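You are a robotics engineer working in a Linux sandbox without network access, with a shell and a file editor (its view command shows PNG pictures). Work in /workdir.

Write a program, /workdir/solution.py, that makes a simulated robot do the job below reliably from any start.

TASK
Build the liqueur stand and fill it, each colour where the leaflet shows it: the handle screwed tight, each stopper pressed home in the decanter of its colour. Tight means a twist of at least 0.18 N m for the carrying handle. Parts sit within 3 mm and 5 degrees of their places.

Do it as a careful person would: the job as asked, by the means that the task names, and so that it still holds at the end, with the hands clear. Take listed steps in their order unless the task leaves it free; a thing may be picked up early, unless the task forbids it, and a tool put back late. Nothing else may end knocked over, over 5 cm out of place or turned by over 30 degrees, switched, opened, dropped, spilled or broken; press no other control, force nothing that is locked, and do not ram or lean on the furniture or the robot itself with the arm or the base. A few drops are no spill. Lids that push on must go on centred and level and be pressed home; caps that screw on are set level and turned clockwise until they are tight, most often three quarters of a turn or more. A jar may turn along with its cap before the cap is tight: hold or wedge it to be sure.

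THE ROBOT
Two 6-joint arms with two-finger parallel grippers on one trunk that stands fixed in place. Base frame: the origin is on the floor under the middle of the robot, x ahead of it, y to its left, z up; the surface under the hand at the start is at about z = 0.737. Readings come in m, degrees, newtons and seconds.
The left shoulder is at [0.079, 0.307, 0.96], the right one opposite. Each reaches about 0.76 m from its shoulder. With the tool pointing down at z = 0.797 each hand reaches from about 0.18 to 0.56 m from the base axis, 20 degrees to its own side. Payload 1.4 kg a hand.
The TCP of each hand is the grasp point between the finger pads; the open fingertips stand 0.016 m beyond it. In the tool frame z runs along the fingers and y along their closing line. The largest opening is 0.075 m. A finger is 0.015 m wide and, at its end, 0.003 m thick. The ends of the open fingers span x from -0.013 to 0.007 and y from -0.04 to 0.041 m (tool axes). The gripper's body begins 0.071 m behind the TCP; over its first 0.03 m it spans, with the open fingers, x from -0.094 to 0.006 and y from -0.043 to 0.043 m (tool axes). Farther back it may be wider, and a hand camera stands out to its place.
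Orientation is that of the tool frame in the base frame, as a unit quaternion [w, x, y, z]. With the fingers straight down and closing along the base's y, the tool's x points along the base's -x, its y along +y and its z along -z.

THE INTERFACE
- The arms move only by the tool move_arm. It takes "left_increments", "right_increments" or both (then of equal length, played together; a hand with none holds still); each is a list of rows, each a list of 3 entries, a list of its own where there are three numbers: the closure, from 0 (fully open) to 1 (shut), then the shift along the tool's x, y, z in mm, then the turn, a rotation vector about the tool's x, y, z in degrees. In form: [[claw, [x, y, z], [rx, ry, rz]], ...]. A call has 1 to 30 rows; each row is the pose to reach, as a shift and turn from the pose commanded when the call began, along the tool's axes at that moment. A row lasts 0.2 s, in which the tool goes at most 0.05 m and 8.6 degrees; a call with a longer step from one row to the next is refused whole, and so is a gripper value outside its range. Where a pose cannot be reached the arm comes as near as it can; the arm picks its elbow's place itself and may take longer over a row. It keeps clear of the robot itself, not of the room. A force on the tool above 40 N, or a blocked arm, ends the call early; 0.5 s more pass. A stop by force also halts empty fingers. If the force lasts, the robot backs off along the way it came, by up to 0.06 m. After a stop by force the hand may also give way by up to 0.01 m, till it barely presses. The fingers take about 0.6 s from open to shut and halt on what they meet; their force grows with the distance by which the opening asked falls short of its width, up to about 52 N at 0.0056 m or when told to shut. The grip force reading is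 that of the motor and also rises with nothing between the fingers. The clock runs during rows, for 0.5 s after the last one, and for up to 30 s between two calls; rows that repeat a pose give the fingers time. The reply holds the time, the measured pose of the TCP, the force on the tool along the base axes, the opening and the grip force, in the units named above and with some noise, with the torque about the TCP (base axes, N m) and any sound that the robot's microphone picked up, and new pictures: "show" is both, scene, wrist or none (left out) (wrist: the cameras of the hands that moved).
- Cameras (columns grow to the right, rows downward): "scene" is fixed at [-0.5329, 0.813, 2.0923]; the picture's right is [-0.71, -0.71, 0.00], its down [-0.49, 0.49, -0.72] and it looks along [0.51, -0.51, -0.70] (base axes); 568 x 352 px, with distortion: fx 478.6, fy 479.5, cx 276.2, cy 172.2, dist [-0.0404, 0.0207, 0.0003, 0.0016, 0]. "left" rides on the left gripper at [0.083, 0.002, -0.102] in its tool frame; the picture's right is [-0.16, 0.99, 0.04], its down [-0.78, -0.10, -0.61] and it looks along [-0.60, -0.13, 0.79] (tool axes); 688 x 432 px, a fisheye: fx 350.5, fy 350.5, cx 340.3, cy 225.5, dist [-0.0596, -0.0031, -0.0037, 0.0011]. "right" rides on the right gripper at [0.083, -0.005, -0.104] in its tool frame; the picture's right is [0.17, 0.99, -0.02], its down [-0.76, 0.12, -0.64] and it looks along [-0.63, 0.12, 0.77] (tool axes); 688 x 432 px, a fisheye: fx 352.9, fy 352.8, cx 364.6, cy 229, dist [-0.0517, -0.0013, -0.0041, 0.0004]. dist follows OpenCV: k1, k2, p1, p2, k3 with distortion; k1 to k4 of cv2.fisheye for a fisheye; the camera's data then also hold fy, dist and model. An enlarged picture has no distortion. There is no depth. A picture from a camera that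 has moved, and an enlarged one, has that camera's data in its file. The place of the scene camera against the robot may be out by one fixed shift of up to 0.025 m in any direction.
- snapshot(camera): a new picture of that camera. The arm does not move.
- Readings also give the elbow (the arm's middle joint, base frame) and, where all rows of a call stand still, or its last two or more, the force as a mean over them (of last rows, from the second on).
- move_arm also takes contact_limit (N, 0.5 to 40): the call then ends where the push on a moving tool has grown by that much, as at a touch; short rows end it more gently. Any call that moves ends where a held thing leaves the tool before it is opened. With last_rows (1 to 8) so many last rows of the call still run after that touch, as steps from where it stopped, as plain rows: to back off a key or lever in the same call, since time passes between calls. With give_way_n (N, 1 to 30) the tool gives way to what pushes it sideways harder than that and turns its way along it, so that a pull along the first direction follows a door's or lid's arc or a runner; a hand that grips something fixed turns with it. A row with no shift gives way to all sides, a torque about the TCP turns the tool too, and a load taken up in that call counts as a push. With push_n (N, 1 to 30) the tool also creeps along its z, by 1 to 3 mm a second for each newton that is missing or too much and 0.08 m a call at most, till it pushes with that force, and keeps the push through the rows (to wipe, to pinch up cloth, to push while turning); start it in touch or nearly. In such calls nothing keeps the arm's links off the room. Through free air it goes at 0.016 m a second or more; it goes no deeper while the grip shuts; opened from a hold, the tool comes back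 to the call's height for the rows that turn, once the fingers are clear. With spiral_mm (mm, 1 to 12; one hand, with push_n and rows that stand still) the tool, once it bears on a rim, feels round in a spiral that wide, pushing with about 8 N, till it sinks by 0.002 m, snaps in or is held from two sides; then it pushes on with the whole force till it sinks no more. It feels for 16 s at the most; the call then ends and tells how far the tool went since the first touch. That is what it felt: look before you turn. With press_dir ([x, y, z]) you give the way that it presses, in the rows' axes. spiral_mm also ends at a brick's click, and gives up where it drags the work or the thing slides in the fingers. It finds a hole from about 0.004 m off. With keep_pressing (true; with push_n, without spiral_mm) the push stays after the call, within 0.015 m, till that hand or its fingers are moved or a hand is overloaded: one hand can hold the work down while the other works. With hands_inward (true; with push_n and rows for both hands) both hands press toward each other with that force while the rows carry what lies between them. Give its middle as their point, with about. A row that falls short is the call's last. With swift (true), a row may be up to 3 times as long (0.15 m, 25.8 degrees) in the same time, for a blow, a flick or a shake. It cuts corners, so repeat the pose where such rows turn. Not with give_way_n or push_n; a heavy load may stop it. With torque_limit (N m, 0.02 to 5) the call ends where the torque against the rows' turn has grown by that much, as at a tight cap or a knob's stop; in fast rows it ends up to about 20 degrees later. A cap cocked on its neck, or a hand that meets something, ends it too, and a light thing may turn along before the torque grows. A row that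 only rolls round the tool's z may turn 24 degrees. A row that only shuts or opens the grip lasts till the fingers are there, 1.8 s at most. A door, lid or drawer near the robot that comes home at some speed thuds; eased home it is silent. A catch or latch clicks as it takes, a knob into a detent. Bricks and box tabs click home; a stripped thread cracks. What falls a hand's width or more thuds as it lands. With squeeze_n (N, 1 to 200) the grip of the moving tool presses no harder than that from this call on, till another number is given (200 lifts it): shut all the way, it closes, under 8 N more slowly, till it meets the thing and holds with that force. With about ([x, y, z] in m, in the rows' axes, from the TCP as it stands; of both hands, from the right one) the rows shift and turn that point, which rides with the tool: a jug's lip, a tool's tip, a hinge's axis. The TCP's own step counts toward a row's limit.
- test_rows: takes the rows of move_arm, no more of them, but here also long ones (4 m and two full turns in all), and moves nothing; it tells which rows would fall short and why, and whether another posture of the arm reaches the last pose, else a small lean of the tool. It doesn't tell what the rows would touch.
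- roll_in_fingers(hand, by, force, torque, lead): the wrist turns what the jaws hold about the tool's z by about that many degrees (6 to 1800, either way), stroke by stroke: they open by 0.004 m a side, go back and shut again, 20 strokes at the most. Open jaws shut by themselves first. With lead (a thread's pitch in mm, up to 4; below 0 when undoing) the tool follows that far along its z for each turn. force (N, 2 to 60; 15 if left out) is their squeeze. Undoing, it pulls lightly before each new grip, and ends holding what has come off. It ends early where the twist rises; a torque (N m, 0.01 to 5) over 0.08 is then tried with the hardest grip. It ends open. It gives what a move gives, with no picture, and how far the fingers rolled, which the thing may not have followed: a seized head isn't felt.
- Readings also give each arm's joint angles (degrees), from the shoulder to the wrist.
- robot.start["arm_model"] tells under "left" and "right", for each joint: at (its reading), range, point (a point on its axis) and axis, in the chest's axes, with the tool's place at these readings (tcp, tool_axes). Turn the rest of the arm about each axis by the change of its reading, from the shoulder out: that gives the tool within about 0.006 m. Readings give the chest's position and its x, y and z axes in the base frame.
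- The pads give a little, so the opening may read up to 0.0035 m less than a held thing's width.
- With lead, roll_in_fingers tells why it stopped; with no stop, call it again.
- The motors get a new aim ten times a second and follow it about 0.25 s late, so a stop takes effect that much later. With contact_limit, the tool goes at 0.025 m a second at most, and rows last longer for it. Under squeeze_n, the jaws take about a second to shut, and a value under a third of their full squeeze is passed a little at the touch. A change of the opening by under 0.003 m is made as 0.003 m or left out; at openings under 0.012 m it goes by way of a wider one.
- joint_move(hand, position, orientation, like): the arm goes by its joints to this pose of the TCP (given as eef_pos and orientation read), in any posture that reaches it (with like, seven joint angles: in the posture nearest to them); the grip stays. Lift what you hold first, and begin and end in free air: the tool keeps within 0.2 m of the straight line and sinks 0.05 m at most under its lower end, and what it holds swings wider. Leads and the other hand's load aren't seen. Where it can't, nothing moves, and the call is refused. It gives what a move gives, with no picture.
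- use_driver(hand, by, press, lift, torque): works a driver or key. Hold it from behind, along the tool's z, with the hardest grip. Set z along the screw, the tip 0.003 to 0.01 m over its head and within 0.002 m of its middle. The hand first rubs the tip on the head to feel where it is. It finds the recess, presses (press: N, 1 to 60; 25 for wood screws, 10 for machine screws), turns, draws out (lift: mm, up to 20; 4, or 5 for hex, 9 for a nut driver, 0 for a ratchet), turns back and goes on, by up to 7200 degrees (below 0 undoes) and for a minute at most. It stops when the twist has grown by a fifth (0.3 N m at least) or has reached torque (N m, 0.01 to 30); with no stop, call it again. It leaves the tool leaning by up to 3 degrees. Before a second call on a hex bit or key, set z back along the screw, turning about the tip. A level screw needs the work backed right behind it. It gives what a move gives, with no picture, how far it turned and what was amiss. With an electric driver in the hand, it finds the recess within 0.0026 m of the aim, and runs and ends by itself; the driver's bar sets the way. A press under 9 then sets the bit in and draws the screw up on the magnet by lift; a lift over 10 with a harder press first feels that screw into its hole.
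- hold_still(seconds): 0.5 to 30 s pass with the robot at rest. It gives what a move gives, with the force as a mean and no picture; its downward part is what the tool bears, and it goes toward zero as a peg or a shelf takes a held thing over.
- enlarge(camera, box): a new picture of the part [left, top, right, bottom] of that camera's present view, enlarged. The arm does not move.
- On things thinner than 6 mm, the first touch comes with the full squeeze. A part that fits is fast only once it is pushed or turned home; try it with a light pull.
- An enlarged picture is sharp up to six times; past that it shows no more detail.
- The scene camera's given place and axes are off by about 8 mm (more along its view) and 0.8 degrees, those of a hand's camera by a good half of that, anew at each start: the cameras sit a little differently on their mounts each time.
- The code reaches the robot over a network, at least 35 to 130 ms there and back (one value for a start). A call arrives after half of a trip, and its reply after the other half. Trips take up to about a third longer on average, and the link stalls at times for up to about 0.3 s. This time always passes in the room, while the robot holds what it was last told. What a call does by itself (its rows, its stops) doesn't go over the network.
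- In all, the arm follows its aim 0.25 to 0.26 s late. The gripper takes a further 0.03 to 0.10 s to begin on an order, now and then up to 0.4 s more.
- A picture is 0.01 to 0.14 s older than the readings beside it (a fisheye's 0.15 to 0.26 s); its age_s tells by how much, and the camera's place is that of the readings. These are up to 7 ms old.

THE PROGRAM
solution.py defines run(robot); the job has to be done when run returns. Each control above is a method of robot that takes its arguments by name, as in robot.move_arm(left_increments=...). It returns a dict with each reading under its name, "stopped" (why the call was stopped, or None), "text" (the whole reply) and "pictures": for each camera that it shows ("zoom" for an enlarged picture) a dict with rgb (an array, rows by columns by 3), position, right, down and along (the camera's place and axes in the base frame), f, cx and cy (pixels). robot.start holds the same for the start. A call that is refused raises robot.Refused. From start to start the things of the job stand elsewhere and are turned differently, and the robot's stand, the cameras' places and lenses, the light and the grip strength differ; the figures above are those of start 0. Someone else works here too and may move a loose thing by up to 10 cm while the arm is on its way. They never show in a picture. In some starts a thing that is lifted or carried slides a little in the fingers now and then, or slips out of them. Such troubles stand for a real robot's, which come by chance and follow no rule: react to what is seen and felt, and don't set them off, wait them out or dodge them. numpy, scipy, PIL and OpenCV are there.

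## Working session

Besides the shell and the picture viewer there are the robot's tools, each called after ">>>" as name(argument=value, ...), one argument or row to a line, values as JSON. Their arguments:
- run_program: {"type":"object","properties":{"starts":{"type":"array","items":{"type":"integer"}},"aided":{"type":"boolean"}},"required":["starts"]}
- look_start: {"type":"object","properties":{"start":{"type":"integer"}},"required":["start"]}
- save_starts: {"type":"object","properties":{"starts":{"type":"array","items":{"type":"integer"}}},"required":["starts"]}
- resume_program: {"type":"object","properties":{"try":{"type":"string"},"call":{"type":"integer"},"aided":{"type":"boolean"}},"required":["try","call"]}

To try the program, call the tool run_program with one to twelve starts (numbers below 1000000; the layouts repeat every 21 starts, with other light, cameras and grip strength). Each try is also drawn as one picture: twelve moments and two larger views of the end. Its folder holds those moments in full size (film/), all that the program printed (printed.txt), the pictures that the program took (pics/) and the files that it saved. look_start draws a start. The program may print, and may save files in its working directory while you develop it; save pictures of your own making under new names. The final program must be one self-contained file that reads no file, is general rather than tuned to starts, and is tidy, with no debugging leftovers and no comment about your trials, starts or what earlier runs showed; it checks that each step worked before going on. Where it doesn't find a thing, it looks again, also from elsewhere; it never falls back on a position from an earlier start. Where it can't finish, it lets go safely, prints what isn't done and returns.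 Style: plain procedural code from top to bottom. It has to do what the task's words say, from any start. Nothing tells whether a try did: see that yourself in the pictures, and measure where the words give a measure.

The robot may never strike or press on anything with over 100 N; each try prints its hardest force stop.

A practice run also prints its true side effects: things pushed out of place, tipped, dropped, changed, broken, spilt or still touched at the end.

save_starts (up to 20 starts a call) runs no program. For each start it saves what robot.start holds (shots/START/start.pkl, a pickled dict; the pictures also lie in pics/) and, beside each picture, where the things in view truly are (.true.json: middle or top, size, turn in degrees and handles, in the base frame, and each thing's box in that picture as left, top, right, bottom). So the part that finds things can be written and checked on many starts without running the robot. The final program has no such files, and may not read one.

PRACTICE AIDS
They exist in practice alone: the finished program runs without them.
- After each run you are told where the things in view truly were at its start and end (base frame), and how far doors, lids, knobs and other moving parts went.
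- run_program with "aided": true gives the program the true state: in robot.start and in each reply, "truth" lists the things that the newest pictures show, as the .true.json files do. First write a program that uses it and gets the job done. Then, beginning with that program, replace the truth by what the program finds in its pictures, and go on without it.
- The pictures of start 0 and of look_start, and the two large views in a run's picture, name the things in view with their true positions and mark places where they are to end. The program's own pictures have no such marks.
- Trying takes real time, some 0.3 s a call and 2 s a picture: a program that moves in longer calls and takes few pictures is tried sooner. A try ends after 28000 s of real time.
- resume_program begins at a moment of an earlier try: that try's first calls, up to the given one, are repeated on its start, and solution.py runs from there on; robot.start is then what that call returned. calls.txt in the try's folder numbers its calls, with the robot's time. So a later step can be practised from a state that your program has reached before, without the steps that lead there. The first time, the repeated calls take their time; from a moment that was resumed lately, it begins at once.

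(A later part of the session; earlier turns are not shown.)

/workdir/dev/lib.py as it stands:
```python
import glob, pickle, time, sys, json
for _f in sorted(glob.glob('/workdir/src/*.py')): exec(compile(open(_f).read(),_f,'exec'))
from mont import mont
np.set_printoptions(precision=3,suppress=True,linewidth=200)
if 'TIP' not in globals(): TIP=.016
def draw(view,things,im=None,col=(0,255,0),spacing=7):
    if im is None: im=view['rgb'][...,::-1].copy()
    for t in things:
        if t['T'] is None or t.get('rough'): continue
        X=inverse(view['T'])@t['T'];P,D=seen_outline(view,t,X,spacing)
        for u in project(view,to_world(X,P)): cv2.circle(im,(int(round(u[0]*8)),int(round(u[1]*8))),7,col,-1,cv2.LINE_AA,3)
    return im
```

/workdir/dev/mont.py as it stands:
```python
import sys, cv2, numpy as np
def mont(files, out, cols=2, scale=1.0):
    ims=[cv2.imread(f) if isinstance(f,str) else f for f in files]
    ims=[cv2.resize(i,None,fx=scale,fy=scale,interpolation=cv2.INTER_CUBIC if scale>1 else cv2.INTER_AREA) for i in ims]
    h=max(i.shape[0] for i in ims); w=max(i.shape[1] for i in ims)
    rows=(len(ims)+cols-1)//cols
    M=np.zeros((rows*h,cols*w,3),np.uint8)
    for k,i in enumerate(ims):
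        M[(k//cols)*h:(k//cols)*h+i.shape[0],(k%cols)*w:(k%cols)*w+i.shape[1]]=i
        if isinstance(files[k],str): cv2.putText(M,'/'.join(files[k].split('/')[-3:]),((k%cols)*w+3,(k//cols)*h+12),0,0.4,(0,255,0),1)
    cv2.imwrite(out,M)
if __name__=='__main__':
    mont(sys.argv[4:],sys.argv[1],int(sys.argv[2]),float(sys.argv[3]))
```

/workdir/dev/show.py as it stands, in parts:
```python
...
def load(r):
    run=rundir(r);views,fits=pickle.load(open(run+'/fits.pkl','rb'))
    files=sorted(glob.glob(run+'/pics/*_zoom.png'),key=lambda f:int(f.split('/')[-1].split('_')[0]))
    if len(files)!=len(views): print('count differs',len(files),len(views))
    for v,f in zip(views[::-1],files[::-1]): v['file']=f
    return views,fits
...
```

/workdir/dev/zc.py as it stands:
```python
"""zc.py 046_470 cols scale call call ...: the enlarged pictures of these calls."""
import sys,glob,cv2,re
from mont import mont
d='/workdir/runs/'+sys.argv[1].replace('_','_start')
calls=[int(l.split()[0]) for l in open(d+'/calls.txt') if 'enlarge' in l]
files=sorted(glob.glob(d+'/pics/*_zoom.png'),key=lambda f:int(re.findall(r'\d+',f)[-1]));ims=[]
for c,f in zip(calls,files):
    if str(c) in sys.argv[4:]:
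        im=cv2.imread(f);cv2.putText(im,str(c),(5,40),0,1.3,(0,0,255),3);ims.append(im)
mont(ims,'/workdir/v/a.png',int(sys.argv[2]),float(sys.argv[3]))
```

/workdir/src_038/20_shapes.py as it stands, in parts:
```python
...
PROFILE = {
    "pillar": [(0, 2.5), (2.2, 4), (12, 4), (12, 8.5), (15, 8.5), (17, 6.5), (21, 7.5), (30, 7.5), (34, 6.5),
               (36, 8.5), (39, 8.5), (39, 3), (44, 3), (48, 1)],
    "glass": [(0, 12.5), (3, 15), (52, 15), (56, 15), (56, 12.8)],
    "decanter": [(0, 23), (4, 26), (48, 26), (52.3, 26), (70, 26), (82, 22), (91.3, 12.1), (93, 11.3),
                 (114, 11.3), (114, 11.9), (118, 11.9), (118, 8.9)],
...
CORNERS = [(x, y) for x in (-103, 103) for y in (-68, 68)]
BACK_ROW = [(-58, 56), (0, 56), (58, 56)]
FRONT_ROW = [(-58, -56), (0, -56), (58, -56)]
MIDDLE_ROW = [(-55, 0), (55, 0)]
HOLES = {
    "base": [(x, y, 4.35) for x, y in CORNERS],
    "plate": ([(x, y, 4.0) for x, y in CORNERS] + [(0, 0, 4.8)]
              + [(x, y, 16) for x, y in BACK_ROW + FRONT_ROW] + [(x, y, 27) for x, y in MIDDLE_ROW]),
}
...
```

>>> run_program(
  starts=[484,486,488,490,492,494,496,498,500,502,503],
)

```text
start 484: the program ran to its end; ended at 1072 s after 675 calls; force stops 0; side effects: none; picture: runs/051_start484/film.png
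truly, at the start (base frame, m): liqueur stand base middle [0.58, 0.045, 0.775], turned -156.0 degrees; brass pillar middle [0.291, 0.52, 0.765], turned -98.0 degrees; brass pillar middle [0.435, 0.209, 0.765], turned 135.0 degrees; brass pillar middle [0.361, 0.528, 0.765], turned -132.0 degrees; brass pillar middle [0.297, 0.376, 0.765], turned 109.0 degrees; gallery plate middle [0.501, 0.4, 0.766], turned 98.0 degrees; opaline glass middle [0.74, -0.205, 0.769], turned 62.0 degrees; opaline glass middle [0.358, -0.072, 0.769], turned -96.0 degrees; opaline glass middle [0.616, -0.157, 0.769], turned 21.0 degrees; opaline glass middle [0.347, 0.002, 0.769], turned 127.0 degrees; opaline glass middle [0.486, -0.115, 0.769], turned 144.0 degrees; opaline glass middle [0.668, -0.181, 0.769], turned -76.0 degrees; opaline decanter middle [0.424, -0.324, 0.801], turned 152.0 degrees; opaline decanter middle [0.525, -0.416, 0.801], turned 17.0 degrees; carrying handle middle [0.466, -0.204, 0.757], turned -156.0 degrees; stopper middle [0.388, 0.16, 0.753], turned -70.0 degrees
truly, at the end (base frame, m): liqueur stand base middle [0.58, 0.045, 0.775], turned -156.0 degrees; brass pillar middle [0.649, 0.152, 0.776], turned -80.0 degrees; brass pillar middle [0.706, 0.024, 0.776], turned 82.0 degrees; brass pillar middle [0.513, -0.063, 0.776], turned 100.0 degrees; brass pillar middle [0.455, 0.065, 0.776], turned 146.0 degrees; gallery plate middle [0.58, 0.044, 0.794], turned 24.0 degrees; opaline glass middle [0.659, 0.015, 0.793], turned 104.0 degrees; opaline glass middle [0.548, -0.032, 0.793], turned -34.0 degrees; opaline glass middle [0.604, -0.008, 0.793], turned 56.0 degrees; opaline glass middle [0.61, 0.121, 0.793], turned 102.0 degrees; opaline glass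 middle [0.556, 0.097, 0.793], turned 122.0 degrees; opaline glass middle [0.502, 0.072, 0.793], turned -52.0 degrees; opaline decanter middle [0.632, 0.067, 0.825], turned 174.0 degrees; opaline decanter middle [0.528, 0.02, 0.825], turned 98.0 degrees; carrying handle middle [0.58, 0.045, 0.858], turned -13.0 degrees; stopper middle [0.632, 0.067, 0.89], turned 109.0 degrees
The stand is built and filled.

start 486: the program ran to its end; ended at 1259 s after 823 calls; force stops 0; side effects: none; picture: runs/051_start486/film.png
truly, at the start (base frame, m): liqueur stand base middle [0.505, -0.109, 0.782], turned -170.0 degrees; brass pillar middle [0.345, -0.062, 0.772], turned -50.0 degrees; brass pillar middle [0.282, -0.044, 0.772], turned -75.0 degrees; brass pillar middle [0.418, 0.431, 0.772], turned 99.0 degrees; brass pillar middle [0.504, 0.058, 0.772], turned 46.0 degrees; gallery plate middle [0.459, 0.294, 0.775], turned -86.0 degrees; opaline glass middle [0.597, -0.257, 0.776], turned 20.0 degrees; opaline glass middle [0.343, -0.396, 0.776], turned -3.0 degrees; opaline glass middle [0.383, -0.455, 0.776], turned -102.0 degrees; opaline glass middle [0.371, 0.031, 0.776], turned 3.0 degrees; opaline glass middle [0.415, -0.389, 0.776], turned 30.0 degrees; opaline glass middle [0.422, -0.256, 0.776], turned -105.0 degrees; opaline decanter middle [0.556, 0.079, 0.807], turned 95.0 degrees; opaline decanter middle [0.518, -0.267, 0.807], turned 83.0 degrees; carrying handle middle [0.679, -0.333, 0.764], turned -62.0 degrees; stopper middle [0.509, 0.125, 0.761], turned -50.0 degrees
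truly, at the end (base frame, m): liqueur stand base middle [0.504, -0.109, 0.782], turned -170.0 degrees; brass pillar middle [0.616, -0.159, 0.783], turned -24.0 degrees; brass pillar middle [0.415, -0.192, 0.783], turned 87.0 degrees; brass pillar middle [0.393, -0.059, 0.783], turned -156.0 degrees; brass pillar middle [0.594, -0.026, 0.783], turned 45.0 degrees; gallery plate middle [0.504, -0.109, 0.8], turned -171.0 degrees; opaline glass middle [0.57, -0.156, 0.799], turned 43.0 degrees; opaline glass middle [0.456, -0.173, 0.799], turned -14.0 degrees; opaline glass middle [0.513, -0.163, 0.799], turned 109.0 degrees; opaline glass middle [0.551, -0.044, 0.799], turned -108.0 degrees; opaline glass middle [0.496, -0.054, 0.799], turned -85.0 degrees; opaline glass middle [0.438, -0.065, 0.799], turned 113.0 degrees; opaline decanter middle [0.559, -0.1, 0.83], turned 162.0 degrees; opaline decanter middle [0.449, -0.118, 0.83], turned 97.0 degrees; carrying handle middle [0.504, -0.109, 0.862], turned -17.0 degrees; stopper middle [0.559, -0.1, 0.892], turned 142.0 degrees
The stand is built and filled.

start 488: the program ran to its end; ended at 1172 s after 743 calls; force stops 0; side effects: none; picture: runs/051_start488/film.png
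truly, at the start (base frame, m): liqueur stand base middle [0.545, 0.107, 0.775], turned -91.0 degrees; brass pillar middle [0.397, 0.122, 0.766], turned -39.0 degrees; brass pillar middle [0.714, 0.262, 0.766], turned 167.0 degrees; brass pillar middle [0.373, 0.159, 0.766], turned -9.0 degrees; brass pillar middle [0.344, 0.311, 0.766], turned 110.0 degrees; gallery plate middle [0.559, 0.413, 0.766], turned -92.0 degrees; opaline glass middle [0.51, -0.39, 0.769], turned -160.0 degrees; opaline glass middle [0.47, -0.166, 0.769], turned 41.0 degrees; opaline glass middle [0.414, -0.382, 0.769], turned 71.0 degrees; opaline glass middle [0.533, -0.145, 0.769], turned -1.0 degrees; opaline glass middle [0.637, -0.176, 0.769], turned 96.0 degrees; opaline glass middle [0.467, -0.271, 0.769], turned 134.0 degrees; opaline decanter middle [0.561, -0.27, 0.799], turned -154.0 degrees; opaline decanter middle [0.63, -0.36, 0.799], turned 6.0 degrees; carrying handle middle [0.668, -0.099, 0.758], turned 149.0 degrees; stopper middle [0.388, -0.04, 0.755], turned -13.0 degrees
truly, at the end (base frame, m): liqueur stand base middle [0.545, 0.107, 0.775], turned -91.0 degrees; brass pillar middle [0.612, 0.204, 0.776], turned -91.0 degrees; brass pillar middle [0.608, 0.008, 0.776], turned 122.0 degrees; brass pillar middle [0.482, 0.206, 0.776], turned -98.0 degrees; brass pillar middle [0.479, 0.01, 0.776], turned 167.0 degrees; gallery plate middle [0.546, 0.107, 0.793], turned -91.0 degrees; opaline glass middle [0.598, 0.05, 0.791], turned -73.0 degrees; opaline glass middle [0.601, 0.16, 0.791], turned 39.0 degrees; opaline glass middle [0.6, 0.105, 0.791], turned 0.0 degrees; opaline glass middle [0.493, 0.162, 0.791], turned -3.0 degrees; opaline glass middle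 [0.493, 0.107, 0.791], turned 111.0 degrees; opaline glass middle [0.491, 0.053, 0.791], turned -126.0 degrees; opaline decanter middle [0.546, 0.159, 0.821], turned 180.0 degrees; opaline decanter middle [0.546, 0.054, 0.821], turned 70.0 degrees; carrying handle middle [0.545, 0.107, 0.852], turned -103.0 degrees; stopper middle [0.546, 0.159, 0.881], turned 107.0 degrees
The stand is built and filled.

start 490: the program ran to its end; ended at 1348 s after 876 calls; force stops 0; side effects: none; picture: runs/051_start490/film.png
truly, at the start (base frame, m): liqueur stand base middle [0.549, -0.156, 0.78], turned 145.0 degrees; brass pillar middle [0.316, 0.013, 0.77], turned -160.0 degrees; brass pillar middle [0.296, 0.088, 0.77], turned -50.0 degrees; brass pillar middle [0.431, 0.331, 0.77], turned -9.0 degrees; brass pillar middle [0.419, 0.16, 0.77], turned -37.0 degrees; gallery plate middle [0.568, 0.16, 0.768], turned 101.0 degrees; opaline glass middle [0.363, -0.388, 0.774], turned -58.0 degrees; opaline glass middle [0.486, -0.373, 0.774], turned -79.0 degrees; opaline glass middle [0.586, -0.471, 0.774], turned 157.0 degrees; opaline glass middle [0.729, -0.424, 0.774], turned -84.0 degrees; opaline glass middle [0.67, -0.421, 0.774], turned 102.0 degrees; opaline glass middle [0.378, -0.262, 0.774], turned 118.0 degrees; opaline decanter middle [0.543, -0.357, 0.806], turned 128.0 degrees; opaline decanter middle [0.404, -0.582, 0.806], turned -106.0 degrees; carrying handle middle [0.547, -0.564, 0.762], turned 117.0 degrees; stopper middle [0.296, 0.268, 0.758], turned 97.0 degrees
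truly, at the end (base frame, m): liqueur stand base middle [0.543, -0.15, 0.78], turned 145.0 degrees; brass pillar middle [0.417, -0.147, 0.781], turned 115.0 degrees; brass pillar middle [0.59, -0.268, 0.781], turned -146.0 degrees; brass pillar middle [0.496, -0.032, 0.781], turned -117.0 degrees; gallery plate middle [0.544, -0.15, 0.799], turned 145.0 degrees; opaline glass middle [0.512, -0.197, 0.798], turned -59.0 degrees; opaline glass middle [0.561, -0.232, 0.798], turned -103.0 degrees; opaline glass middle [0.462, -0.165, 0.798], turned 155.0 degrees; opaline glass middle [0.577, -0.104, 0.798], turned -119.0 degrees; opaline glass middle [0.527, -0.069, 0.798], turned 75.0 degrees; opaline glass middle [0.627, -0.138, 0.798], turned 138.0 degrees; opaline decanter middle [0.59, -0.183, 0.83], turned 129.0 degrees; opaline decanter middle [0.497, -0.118, 0.83], turned -71.0 degrees; carrying handle middle [0.543, -0.15, 0.863], turned 168.0 degrees; stopper middle [0.59, -0.183, 0.894], turned 43.0 degrees; stopper middle [0.497, -0.118, 0.894], turned 118.0 degrees
The stand is built and filled.

start 492: the program ran to its end; ended at 1080 s after 681 calls; force stops 0; side effects: none; picture: runs/051_start492/film.png
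truly, at the start (base frame, m): liqueur stand base middle [0.507, -0.068, 0.772], turned -82.0 degrees; brass pillar middle [0.367, 0.012, 0.763], turned -108.0 degrees; brass pillar middle [0.507, 0.24, 0.763], turned -75.0 degrees; brass pillar middle [0.37, -0.078, 0.763], turned 170.0 degrees; brass pillar middle [0.467, 0.103, 0.763], turned -156.0 degrees; gallery plate middle [0.639, 0.209, 0.763], turned 54.0 degrees; opaline glass middle [0.565, -0.349, 0.766], turned -133.0 degrees; opaline glass middle [0.444, -0.455, 0.766], turned 100.0 degrees; opaline glass middle [0.693, -0.401, 0.766], turned 171.0 degrees; opaline glass middle [0.369, -0.276, 0.766], turned 69.0 degrees; opaline glass middle [0.469, -0.388, 0.766], turned -109.0 degrees; opaline glass middle [0.692, -0.254, 0.766], turned -143.0 degrees; opaline decanter middle [0.598, -0.249, 0.797], turned -118.0 degrees; opaline decanter middle [0.679, -0.537, 0.797], turned 3.0 degrees; carrying handle middle [0.528, -0.422, 0.755], turned 103.0 degrees; stopper middle [0.343, 0.356, 0.751], turned -152.0 degrees
truly, at the end (base frame, m): liqueur stand base middle [0.506, -0.068, 0.772], turned -83.0 degrees; brass pillar middle [0.584, -0.16, 0.773], turned 177.0 degrees; brass pillar middle [0.56, 0.04, 0.773], turned -131.0 degrees; brass pillar middle [0.453, -0.177, 0.773], turned 159.0 degrees; brass pillar middle [0.428, 0.024, 0.773], turned 15.0 degrees; gallery plate middle [0.506, -0.068, 0.79], turned 97.0 degrees; opaline glass middle [0.568, -0.118, 0.789], turned -114.0 degrees; opaline glass middle [0.562, -0.062, 0.789], turned 138.0 degrees; opaline glass middle [0.555, -0.006, 0.789], turned 159.0 degrees; opaline glass middle [0.452, -0.074, 0.789], turned -120.0 degrees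; opaline glass middle [0.459, -0.132, 0.789], turned 104.0 degrees; opaline glass middle [0.446, -0.018, 0.789], turned -123.0 degrees; opaline decanter middle [0.499, -0.014, 0.819], turned -175.0 degrees; opaline decanter middle [0.514, -0.122, 0.819], turned 77.0 degrees; carrying handle middle [0.506, -0.068, 0.851], turned -86.0 degrees; stopper middle [0.499, -0.014, 0.881], turned 120.0 degrees
The stand is built and filled.

start 494: the program ran to its end; ended at 1015 s after 623 calls; force stops 0; side effects: none; picture: runs/051_start494/film.png
truly, at the start (base frame, m): liqueur stand base middle [0.476, 0.33, 0.77], turned 37.0 degrees; brass pillar middle [0.276, 0.537, 0.761], turned 169.0 degrees; brass pillar middle [0.389, 0.588, 0.761], turned 20.0 degrees; brass pillar middle [0.275, 0.603, 0.761], turned -124.0 degrees; brass pillar middle [0.289, 0.488, 0.761], turned 119.0 degrees; gallery plate middle [0.517, 0.701, 0.761], turned 75.0 degrees; opaline glass middle [0.686, -0.041, 0.765], turned 147.0 degrees; opaline glass middle [0.654, 0.013, 0.765], turned -68.0 degrees; opaline glass middle [0.648, 0.113, 0.765], turned 101.0 degrees; opaline glass middle [0.343, -0.065, 0.765], turned -47.0 degrees; opaline glass middle [0.451, -0.081, 0.765], turned -39.0 degrees; opaline glass middle [0.374, 0.163, 0.765], turned -80.0 degrees; opaline decanter middle [0.365, 0.059, 0.796], turned 97.0 degrees; opaline decanter middle [0.59, 0.095, 0.796], turned 165.0 degrees; carrying handle middle [0.405, 0.0, 0.753], turned 2.0 degrees; stopper middle [0.374, 0.689, 0.749], turned -87.0 degrees
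truly, at the end (base frame, m): liqueur stand base middle [0.476, 0.33, 0.77], turned 37.0 degrees; brass pillar middle [0.353, 0.323, 0.772], turned 171.0 degrees; brass pillar middle [0.599, 0.336, 0.772], turned 19.0 degrees; brass pillar middle [0.434, 0.214, 0.772], turned 130.0 degrees; brass pillar middle [0.518, 0.445, 0.772], turned -141.0 degrees; gallery plate middle [0.477, 0.33, 0.789], turned 37.0 degrees; opaline glass middle [0.444, 0.374, 0.788], turned 143.0 degrees; opaline glass middle [0.396, 0.342, 0.788], turned -2.0 degrees; opaline glass middle [0.491, 0.409, 0.788], turned 159.0 degrees; opaline glass middle [0.464, 0.25, 0.788], turned 167.0 degrees; opaline glass middle [0.556, 0.321, 0.788], turned 12.0 degrees; opaline glass middle [0.511, 0.286, 0.788], turned 119.0 degrees; opaline decanter middle [0.433, 0.297, 0.819], turned -59.0 degrees; opaline decanter middle [0.521, 0.362, 0.819], turned -129.0 degrees; carrying handle middle [0.476, 0.33, 0.851], turned 21.0 degrees; stopper middle [0.433, 0.297, 0.882], turned -164.0 degrees
The stand is built and filled.

start 496: the program ran to its end; ended at 995 s after 648 calls; force stops 0; side effects: none; picture: runs/051_start496/film.png
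truly, at the start (base frame, m): liqueur stand base middle [0.459, -0.052, 0.779], turned -87.0 degrees; brass pillar middle [0.378, 0.288, 0.769], turned -135.0 degrees; brass pillar middle [0.337, -0.077, 0.769], turned -4.0 degrees; brass pillar middle [0.395, 0.157, 0.769], turned 170.0 degrees; brass pillar middle [0.307, -0.031, 0.769], turned -115.0 degrees; gallery plate middle [0.524, 0.226, 0.767], turned 85.0 degrees; opaline glass middle [0.505, -0.221, 0.773], turned -74.0 degrees; opaline glass middle [0.34, -0.32, 0.773], turned -25.0 degrees; opaline glass middle [0.613, -0.139, 0.773], turned -25.0 degrees; opaline glass middle [0.636, -0.229, 0.773], turned 162.0 degrees; opaline glass middle [0.382, -0.495, 0.773], turned 99.0 degrees; opaline glass middle [0.349, -0.24, 0.773], turned 75.0 degrees; opaline decanter middle [0.681, -0.35, 0.807], turned -149.0 degrees; opaline decanter middle [0.624, 0.003, 0.807], turned -97.0 degrees; carrying handle middle [0.433, -0.356, 0.76], turned 138.0 degrees; stopper middle [0.381, 0.317, 0.755], turned -33.0 degrees
truly, at the end (base frame, m): liqueur stand base middle [0.459, -0.052, 0.779], turned -87.0 degrees; brass pillar middle [0.526, 0.063, 0.781], turned -3.0 degrees; brass pillar middle [0.537, -0.16, 0.781], turned 119.0 degrees; brass pillar middle [0.38, 0.055, 0.781], turned 142.0 degrees; brass pillar middle [0.391, -0.167, 0.781], turned 58.0 degrees; gallery plate middle [0.458, -0.053, 0.799], turned 93.0 degrees; opaline glass middle [0.522, -0.114, 0.798], turned -67.0 degrees; opaline glass middle [0.52, -0.051, 0.798], turned -37.0 degrees; opaline glass middle [0.515, 0.013, 0.798], turned -19.0 degrees; opaline glass middle [0.399, -0.056, 0.798], turned -175.0 degrees; opaline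 glass middle [0.401, -0.118, 0.798], turned -172.0 degrees; opaline decanter middle [0.456, 0.007, 0.831], turned -159.0 degrees; opaline decanter middle [0.463, -0.112, 0.831], turned -67.0 degrees; carrying handle middle [0.459, -0.052, 0.866], turned -78.0 degrees; stopper middle [0.456, 0.007, 0.9], turned 49.0 degrees; stopper middle [0.463, -0.112, 0.9], turned 99.0 degrees
The stand is built and filled.

start 498: the program ran to its end; ended at 1281 s after 800 calls; force stops 0; side effects: none; picture: runs/051_start498/film.png
truly, at the start (base frame, m): liqueur stand base middle [0.546, -0.078, 0.773], turned -87.0 degrees; brass pillar middle [0.48, 0.22, 0.763], turned -88.0 degrees; brass pillar middle [0.357, 0.294, 0.763], turned 100.0 degrees; brass pillar middle [0.359, 0.361, 0.763], turned -43.0 degrees; brass pillar middle [0.553, 0.088, 0.763], turned -85.0 degrees; gallery plate middle [0.625, 0.257, 0.764], turned -84.0 degrees; opaline glass middle [0.41, 0.025, 0.767], turned -15.0 degrees; opaline glass middle [0.653, -0.262, 0.767], turned -24.0 degrees; opaline glass middle [0.6, -0.34, 0.767], turned 180.0 degrees; opaline glass middle [0.41, -0.143, 0.767], turned 101.0 degrees; opaline glass middle [0.756, -0.359, 0.767], turned 64.0 degrees; opaline glass middle [0.526, -0.408, 0.767], turned 7.0 degrees; opaline decanter middle [0.732, -0.132, 0.797], turned 23.0 degrees; opaline decanter middle [0.516, -0.255, 0.797], turned -88.0 degrees; carrying handle middle [0.403, -0.378, 0.756], turned -92.0 degrees; stopper middle [0.466, 0.324, 0.752], turned -64.0 degrees
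truly, at the end (base frame, m): liqueur stand base middle [0.509, -0.077, 0.773], turned -109.0 degrees; brass pillar middle [0.414, -0.15, 0.774], turned 153.0 degrees; brass pillar middle [0.603, -0.004, 0.774], turned -32.0 degrees; brass pillar middle [0.479, 0.039, 0.774], turned -64.0 degrees; brass pillar middle [0.538, -0.193, 0.774], turned -64.0 degrees; gallery plate middle [0.508, -0.077, 0.791], turned -109.0 degrees; opaline glass middle [0.541, -0.147, 0.79], turned -72.0 degrees; opaline glass middle [0.578, -0.043, 0.79], turned 47.0 degrees; opaline glass middle [0.561, -0.095, 0.79], turned -159.0 degrees; opaline glass middle [0.457, -0.059, 0.79], turned 88.0 degrees; opaline glass middle [0.476, -0.006, 0.79], turned 79.0 degrees; opaline glass middle [0.438, -0.112, 0.79], turned -141.0 degrees; opaline decanter middle [0.527, -0.027, 0.82], turned -33.0 degrees; opaline decanter middle [0.49, -0.127, 0.82], turned -39.0 degrees; carrying handle middle [0.509, -0.077, 0.851], turned -115.0 degrees; stopper middle [0.527, -0.027, 0.881], turned 81.0 degrees
The stand is built and filled.

start 500: the program ran to its end; ended at 1159 s after 755 calls; force stops 0; side effects: none; picture: runs/051_start500/film.png
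truly, at the start (base frame, m): liqueur stand base middle [0.639, 0.03, 0.764], turned -97.0 degrees; brass pillar middle [0.453, 0.327, 0.756], turned 146.0 degrees; brass pillar middle [0.462, 0.134, 0.756], turned 107.0 degrees; brass pillar middle [0.531, 0.141, 0.756], turned -17.0 degrees; brass pillar middle [0.485, 0.01, 0.756], turned 177.0 degrees; gallery plate middle [0.693, 0.285, 0.756], turned -107.0 degrees; opaline glass middle [0.447, 0.088, 0.759], turned 73.0 degrees; opaline glass middle [0.458, -0.088, 0.759], turned -107.0 degrees; opaline glass middle [0.403, -0.183, 0.759], turned -59.0 degrees; opaline glass middle [0.481, -0.037, 0.759], turned -77.0 degrees; opaline glass middle [0.666, -0.246, 0.759], turned 53.0 degrees; opaline glass middle [0.565, -0.156, 0.759], turned 82.0 degrees; opaline decanter middle [0.748, -0.408, 0.788], turned -9.0 degrees; opaline decanter middle [0.672, -0.159, 0.788], turned 133.0 degrees; carrying handle middle [0.535, -0.365, 0.748], turned -35.0 degrees; stopper middle [0.469, 0.39, 0.744], turned -119.0 degrees
truly, at the end (base frame, m): liqueur stand base middle [0.604, 0.031, 0.764], turned -121.0 degrees; brass pillar middle [0.708, 0.081, 0.766], turned 133.0 degrees; brass pillar middle [0.61, -0.085, 0.766], turned -75.0 degrees; brass pillar middle [0.501, -0.02, 0.766], turned 135.0 degrees; gallery plate middle [0.604, 0.031, 0.782], turned -120.0 degrees; opaline glass middle [0.677, 0.051, 0.781], turned 20.0 degrees; opaline glass middle [0.622, -0.041, 0.781], turned -154.0 degrees; opaline glass middle [0.65, 0.005, 0.781], turned -50.0 degrees; opaline glass middle [0.532, 0.012, 0.781], turned -143.0 degrees; opaline glass middle [0.586, 0.104, 0.781], turned 65.0 degrees; opaline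 glass middle [0.558, 0.057, 0.781], turned 48.0 degrees; opaline decanter middle [0.631, 0.076, 0.81], turned -7.0 degrees; opaline decanter middle [0.578, -0.013, 0.81], turned 154.0 degrees; carrying handle middle [0.604, 0.031, 0.84], turned -34.0 degrees; stopper middle [0.631, 0.076, 0.869], turned 102.0 degrees; stopper middle [0.578, -0.013, 0.869], turned -168.0 degrees
The stand is built and filled.

start 502: the program ran to its end; ended at 1235 s after 767 calls; force stops 0; side effects: none; picture: runs/051_start502/film.png
truly, at the start (base frame, m): liqueur stand base middle [0.553, -0.093, 0.778], turned -8.0 degrees; brass pillar middle [0.351, -0.016, 0.768], turned -63.0 degrees; brass pillar middle [0.411, 0.056, 0.752], turned -95.0 degrees; brass pillar middle [0.403, 0.336, 0.768], turned 172.0 degrees; brass pillar middle [0.405, 0.201, 0.768], turned 0.0 degrees; gallery plate middle [0.558, 0.16, 0.768], turned -66.0 degrees; opaline glass middle [0.728, -0.414, 0.773], turned 80.0 degrees; opaline glass middle [0.643, -0.432, 0.773], turned -72.0 degrees; opaline glass middle [0.538, -0.254, 0.773], turned -57.0 degrees; opaline glass middle [0.499, -0.408, 0.773], turned 21.0 degrees; opaline glass middle [0.389, -0.186, 0.773], turned -160.0 degrees; opaline glass middle [0.542, -0.517, 0.773], turned -88.0 degrees; opaline decanter middle [0.681, -0.282, 0.805], turned -100.0 degrees; opaline decanter middle [0.409, -0.315, 0.805], turned -34.0 degrees; carrying handle middle [0.566, -0.321, 0.76], turned 30.0 degrees; stopper middle [0.294, 0.19, 0.757], turned 12.0 degrees
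truly, at the end (base frame, m): liqueur stand base middle [0.552, -0.093, 0.778], turned -8.0 degrees; brass pillar middle [0.649, -0.177, 0.78], turned -161.0 degrees; brass pillar middle [0.437, -0.149, 0.78], turned 1.0 degrees; brass pillar middle [0.456, -0.009, 0.78], turned 83.0 degrees; brass pillar middle [0.667, -0.037, 0.78], turned -26.0 degrees; gallery plate middle [0.552, -0.092, 0.798], turned -8.0 degrees; opaline glass middle [0.619, -0.042, 0.796], turned 62.0 degrees; opaline glass middle [0.56, -0.036, 0.796], turned -125.0 degrees; opaline glass middle [0.5, -0.028, 0.796], turned -28.0 degrees; opaline glass middle [0.484, -0.143, 0.796], turned -37.0 degrees; opaline glass middle [0.544, -0.151, 0.796], turned 159.0 degrees; opaline glass middle [0.603, -0.159, 0.796], turned -71.0 degrees; opaline decanter middle [0.495, -0.084, 0.829], turned -109.0 degrees; opaline decanter middle [0.608, -0.101, 0.829], turned 92.0 degrees; carrying handle middle [0.552, -0.093, 0.862], turned -33.0 degrees; stopper middle [0.495, -0.084, 0.894], turned 85.0 degrees
The glass has slipped out of the fingers.
The stand is built and filled.

start 503: the program ran to its end; ended at 1200 s after 725 calls; force stops 0; side effects: none; picture: runs/051_start503/film.png
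truly, at the start (base frame, m): liqueur stand base middle [0.504, -0.085, 0.77], turned -71.0 degrees; brass pillar middle [0.395, 0.061, 0.761], turned -92.0 degrees; brass pillar middle [0.439, 0.247, 0.761], turned 88.0 degrees; brass pillar middle [0.447, 0.392, 0.761], turned -34.0 degrees; brass pillar middle [0.364, 0.021, 0.761], turned -105.0 degrees; gallery plate middle [0.579, 0.265, 0.764], turned 90.0 degrees; opaline glass middle [0.678, -0.216, 0.765], turned 112.0 degrees; opaline glass middle [0.373, -0.226, 0.765], turned -34.0 degrees; opaline glass middle [0.724, -0.441, 0.765], turned 170.0 degrees; opaline glass middle [0.51, -0.51, 0.765], turned 69.0 degrees; opaline glass middle [0.374, -0.145, 0.765], turned -20.0 degrees; opaline glass middle [0.364, -0.515, 0.765], turned 73.0 degrees; opaline decanter middle [0.652, -0.29, 0.794], turned 149.0 degrees; opaline decanter middle [0.757, -0.23, 0.794], turned -111.0 degrees; carrying handle middle [0.445, -0.393, 0.754], turned -159.0 degrees; stopper middle [0.526, 0.089, 0.75], turned 88.0 degrees
truly, at the end (base frame, m): liqueur stand base middle [0.503, -0.084, 0.77], turned -71.0 degrees; brass pillar middle [0.595, -0.155, 0.772], turned -151.0 degrees; brass pillar middle [0.41, -0.013, 0.772], turned 71.0 degrees; brass pillar middle [0.531, 0.028, 0.772], turned -143.0 degrees; brass pillar middle [0.474, -0.197, 0.772], turned -139.0 degrees; gallery plate middle [0.502, -0.085, 0.788], turned 109.0 degrees; opaline glass middle [0.535, -0.017, 0.787], turned 106.0 degrees; opaline glass middle [0.553, -0.068, 0.787], turned -46.0 degrees; opaline glass middle [0.571, -0.12, 0.787], turned -135.0 degrees; opaline glass middle [0.452, -0.102, 0.787], turned -21.0 degrees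; opaline glass middle [0.471, -0.153, 0.787], turned -46.0 degrees; opaline glass middle [0.435, -0.051, 0.787], turned 160.0 degrees; opaline decanter middle [0.486, -0.036, 0.816], turned 119.0 degrees; opaline decanter middle [0.52, -0.134, 0.816], turned -67.0 degrees; carrying handle middle [0.503, -0.084, 0.847], turned 114.0 degrees; stopper middle [0.486, -0.036, 0.875], turned 90.0 degrees
The stopper has slipped out of the fingers.
The stand is built and filled.
```

```bash
cd /workdir/dev; python3 plans.py 051; python3 - <<'EOF'
import numpy as np
E={484:([.58,.045,.775,-156],[.58,.044],[[.659,.015],[.548,-.032],[.604,-.008],[.61,.121],[.556,.097],[.502,.072]],[[.632,.067],[.528,.02]],[[.649,.152],[.706,.024],[.513,-.063],[.455,.065]]),
486:([.504,-.109,.782,-170],[.504,-.109],[[.57,-.156],[.456,-.173],[.513,-.163],[.551,-.044],[.496,-.054],[.438,-.065]],[[.559,-.1],[.449,-.118]],[[.616,-.159],[.415,-.192],[.393,-.059],[.594,-.026]]),
488:([.545,.107,.775,-91],[.546,.107],[[.598,.05],[.601,.16],[.6,.105],[.493,.162],[.493,.107],[.491,.053]],[[.546,.159],[.546,.054]],[[.612,.204],[.608,.008],[.482,.206],[.479,.01]]),
490:([.543,-.15,.78,145],[.544,-.15],[[.512,-.197],[.561,-.232],[.462,-.165],[.577,-.104],[.527,-.069],[.627,-.138]],[[.59,-.183],[.497,-.118]],[[.417,-.147],[.59,-.268],[.496,-.032]]),
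492:([.506,-.068,.772,-83],[.506,-.068],[[.568,-.118],[.562,-.062],[.555,-.006],[.452,-.074],[.459,-.132],[.446,-.018]],[[.499,-.014],[.514,-.122]],[[.584,-.16],[.56,.04],[.453,-.177],[.428,.024]]),
494:([.476,.33,.77,37],[.477,.33],[[.444,.374],[.396,.342],[.491,.409],[.464,.25],[.556,.321],[.511,.286]],[[.433,.297],[.521,.362]],[[.353,.323],[.599,.336],[.434,.214],[.518,.445]]),
496:([.459,-.052,.779,-87],[.458,-.053],[[.522,-.114],[.52,-.051],[.515,.013],[.399,-.056],[.401,-.118]],[[.456,.007],[.463,-.112]],[[.526,.063],[.537,-.16],[.38,.055],[.391,-.167]]),
498:([.509,-.077,.773,-109],[.508,-.077],[[.541,-.147],[.578,-.043],[.561,-.095],[.457,-.059],[.476,-.006],[.438,-.112]],[[.527,-.027],[.49,-.127]],[[.414,-.15],[.603,-.004],[.479,.039],[.538,-.193]]),
500:([.604,.031,.764,-121],[.604,.031],[[.677,.051],[.622,-.041],[.65,.005],[.532,.012],[.586,.104],[.558,.057]],[[.631,.076],[.578,-.013]],[[.708,.081],[.61,-.085],[.501,-.02]]),
502:([.552,-.093,.778,-8],[.552,-.092],[[.619,-.042],[.56,-.036],[.5,-.028],[.484,-.143],[.544,-.151],[.603,-.159]],[[.495,-.084],[.608,-.101]],[[.649,-.177],[.437,-.149],[.456,-.009],[.667,-.037]]),
503:([.503,-.084,.77,-71],[.502,-.085],[[.535,-.017],[.553,-.068],[.571,-.12],[.452,-.102],[.471,-.153],[.435,-.051]],[[.486,-.036],[.52,-.134]],[[.595,-.155],[.41,-.013],[.531,.028],[.474,-.197]])}
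from lib import CORNERS,BACK_ROW,FRONT_ROW,MIDDLE_ROW,HOLES,PROFILE
C=lambda a:np.array(a,float)@[1,1j]
print(sorted({h[2] for h in HOLES['plate']}),PROFILE['glass'],CORNERS[0],BACK_ROW,MIDDLE_ROW)
for s,(b,pl,g,d,p) in E.items():
    p=C(p)*1000;n=C(CORNERS);w=n*np.exp(1j*np.radians(b[3]))+C(b[:2])*1000;n=n[abs(p[:,None]-w).argmin(1)]
    k,o=np.linalg.lstsq(np.c_[n,np.ones(len(n))],p,rcond=None)[0]
    off=lambda P,S:abs(C(P)[:,None]*1000-(C(S)*k+o)).min(1).round(1)
    print(s,round(abs(k),3),'plate',off([pl],[(0,0)]),'glasses',off(g,BACK_ROW+FRONT_ROW),'decanters',off(d,MIDDLE_ROW))
open('/tmp/args','w').write(' '.join(f"{s}:"+','.join(map(str,e[0])) for s,e in E.items()))
EOF
python3 col.py 051 $(cat /tmp/args)
```

```text
[4.0, 4.8, 16, 27] [(0, 12.5), (3, 15), (52, 15), (56, 15), (56, 12.8)] (-103, -68) [(-58, 56), (0, 56), (58, 56)] [(-55, 0), (55, 0)]
484 1.03 plate [0.9] glasses [1.4 2.  0.4 1.7 1.1 0.9] decanters [0.9 1.6]
486 0.99 plate [0.5] glasses [1.6 0.9 0.8 1.5 0.6 1.6] decanters [0.8 1.8]
488 0.952 plate [0.8] glasses [1.  2.  1.8 1.1 1.4 0.3] decanters [0.4 1.8]
490 1.027 plate [0.8] glasses [1.6 1.9 1.9 1.5 0.3 2.3] decanters [0.8 0.3]
492 0.979 plate [0.4] glasses [0.4 1.4 1.5 1.  0.7 1.2] decanters [1.1 1.2]
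494 0.997 plate [1.1] glasses [1.3 2.1 1.8 1.3 2.  2.2] decanters [1.1 0.9]
496 1.079 plate [0.9] glasses [2.2 2.1 0.8 1.1 0.3] decanters [0.5 1.6]
498 0.969 plate [0.5] glasses [0.9 1.4 1.3 0.4 0.5 1. ] decanters [1.2 1.2]
500 0.934 plate [0.8] glasses [0.6 1.9 1.4 1.6 1.  1.4] decanters [1.5 0.9]
502 1.036 plate [1.] glasses [1.4 0.6 0.5 1.1 0.8 1.4] decanters [1.7 0.9]
503 0.943 plate [0.9] glasses [1.8 1.2 1.6 0.8 0.5 1.1] decanters [0.9 0.9]
```

View /workdir/v/b.png

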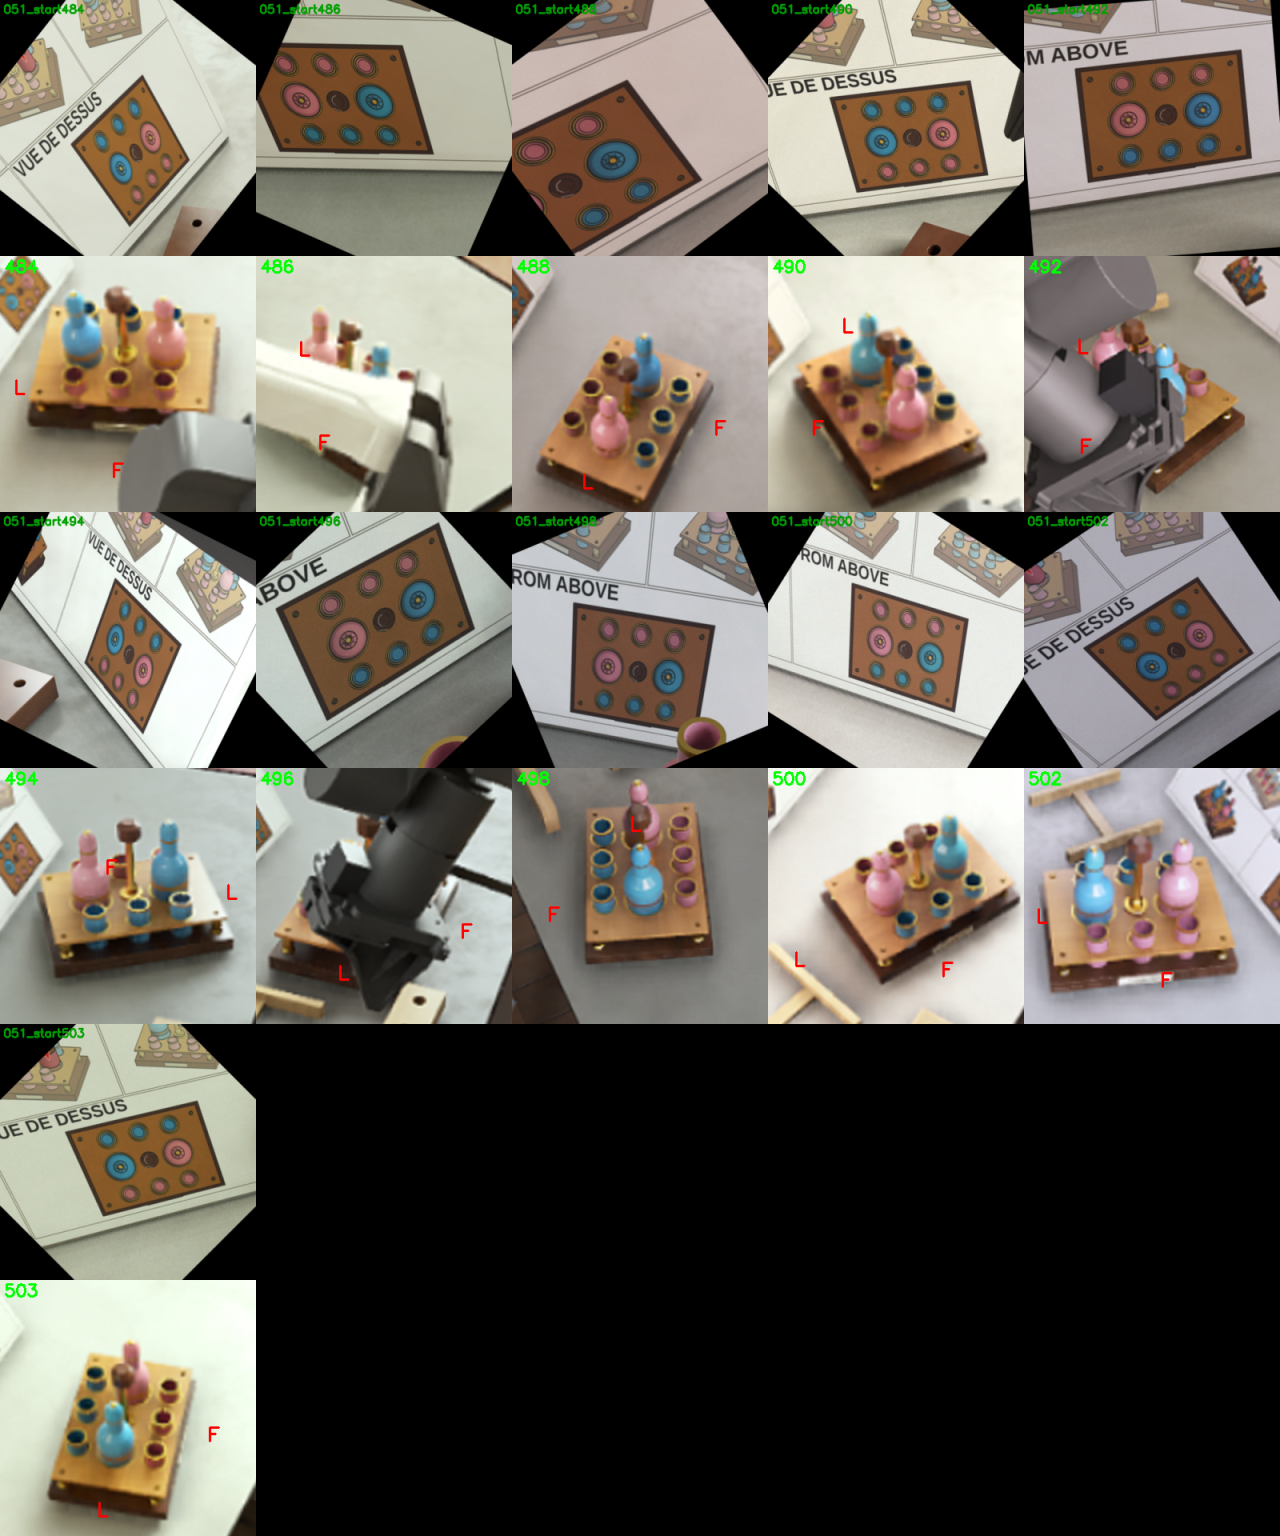

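```bash
cd /workdir/dev; python3 - <<'EOF'
import cv2,glob,json,re,numpy as np
from mont import mont
ims=[]
for s,(x,y,z,yaw) in {486:(.504,-.109,.782,-170),492:(.506,-.068,.772,-83),496:(.459,-.052,.779,-87)}.items():
    F=sorted(glob.glob(f'/workdir/runs/051_start{s}/pics/*_zoom.png'),key=lambda f:int(re.findall(r'\d+',f)[-1]))
    c,n=np.cos(np.radians(yaw)),np.sin(np.radians(yaw));got=[]
    for f in F[::-1][:40]:
        j=json.load(open(f[:-3]+'json'));im=cv2.imread(f)
        def px(u,v,w):
            p=np.array([x+c*u-n*v,y+n*u+c*v,z-.034+w])-j['position']
            return np.array([p@j['right'],p@j['down']])/max(p@j['along'],.01)*j['f']+[j['cx'],j['cy']]
        P=np.array([px(u,v,.07) for u in(-.07,.07) for v in(-.07,.07)])
        if (P>0).all() and (P<im.shape[1::-1]).all() and all(np.linalg.norm(np.array(j['position'])-g)>.02 for g in got) and len(got)<2:
            got.append(j['position'])
            for t,p in(('F',px(0,-.095,.055)),('L',px(-.11,0,.055))): cv2.putText(im,t,tuple(p.astype(int)),0,1.3,(0,0,255),3)
            cv2.putText(im,f"{s} {f.split('/')[-1]} of {F[-1].split('/')[-1][:4]}",(5,35),0,1.1,(0,255,0),2);ims.append(im)
mont(ims,'/workdir/v/a.png',3,.6)
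EOF
cd /workdir; cmp solution.py final_051.py && echo same; grep -n "print(\|open(\|pickle\|truth\|DEV\|TODO\|import " solution.py; grep -n "#" solution.py | grep -iv "^[0-9]*:# ------" | grep -i "start \|run \|trial\|try\b\|earlier" ; python3 - <<'EOF'
import ast,re,collections
s=open('/workdir/solution.py').read();t=ast.parse(s)
used=collections.Counter(n.id for n in ast.walk(t) if isinstance(n,ast.Name) and isinstance(n.ctx,ast.Load))
names=[n.name for n in t.body if isinstance(n,ast.FunctionDef)]+[m.id for n in t.body if isinstance(n,ast.Assign) for x in n.targets for m in ast.walk(x) if isinstance(m,ast.Name)]
print('unused',[n for n in names if not used[n]],'dups',[n for n,c in collections.Counter(names).items() if c>1],'longest line',max(map(len,s.split('\n'))))
EOF
```

```text
same
7:import itertools
9:import cv2
10:import numpy as np
11:from scipy.sparse.csgraph import dijkstra
12:from scipy.spatial.distance import cdist
13:from scipy.spatial.transform import Rotation
1788:        print(f"The {thing['kind']} has slipped out of the fingers.")
2496:    print(f"Not done: {undone}, and all that follows it." if undone else "The stand is built and filled.")
unused ['run'] dups [] longest line 138
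```

View /workdir/v/a.png

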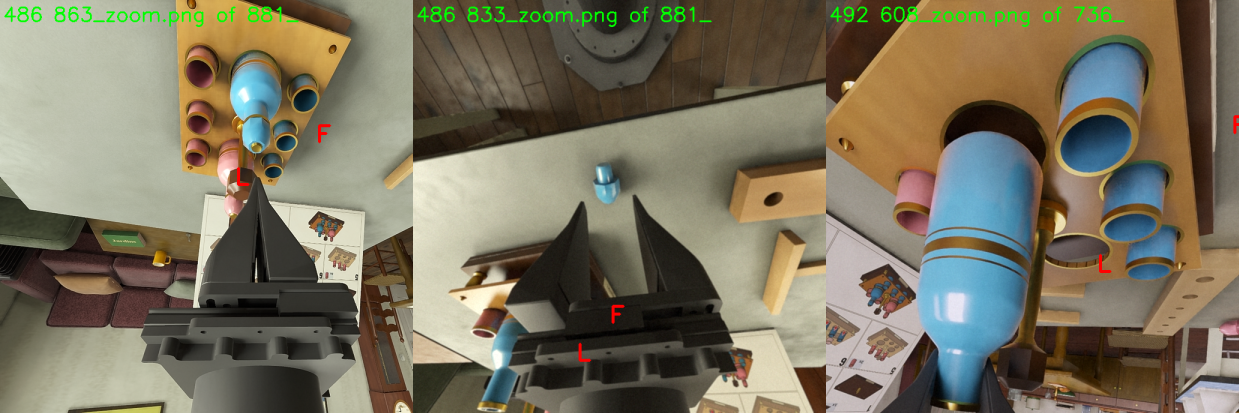

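View /workdir/runs/051_start496/film.png

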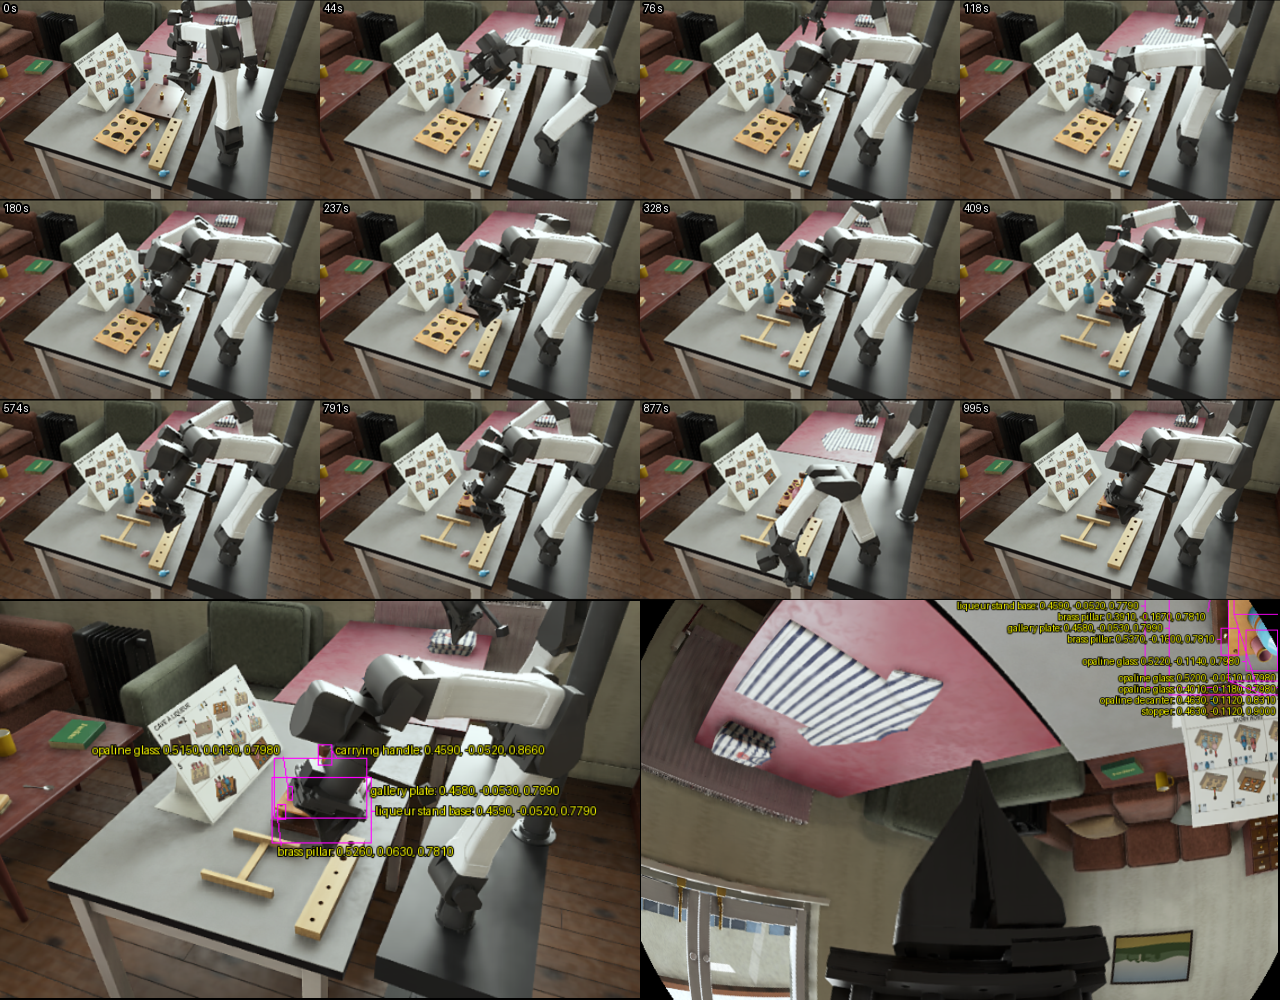

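```bash
cd /workdir/dev; python3 zc.py 051_496 4 0.45 $(grep enlarge ../runs/051_start496/calls.txt | tail -24 | awk 'NR%3==0{print $1}')
```

```text
(no output)
```

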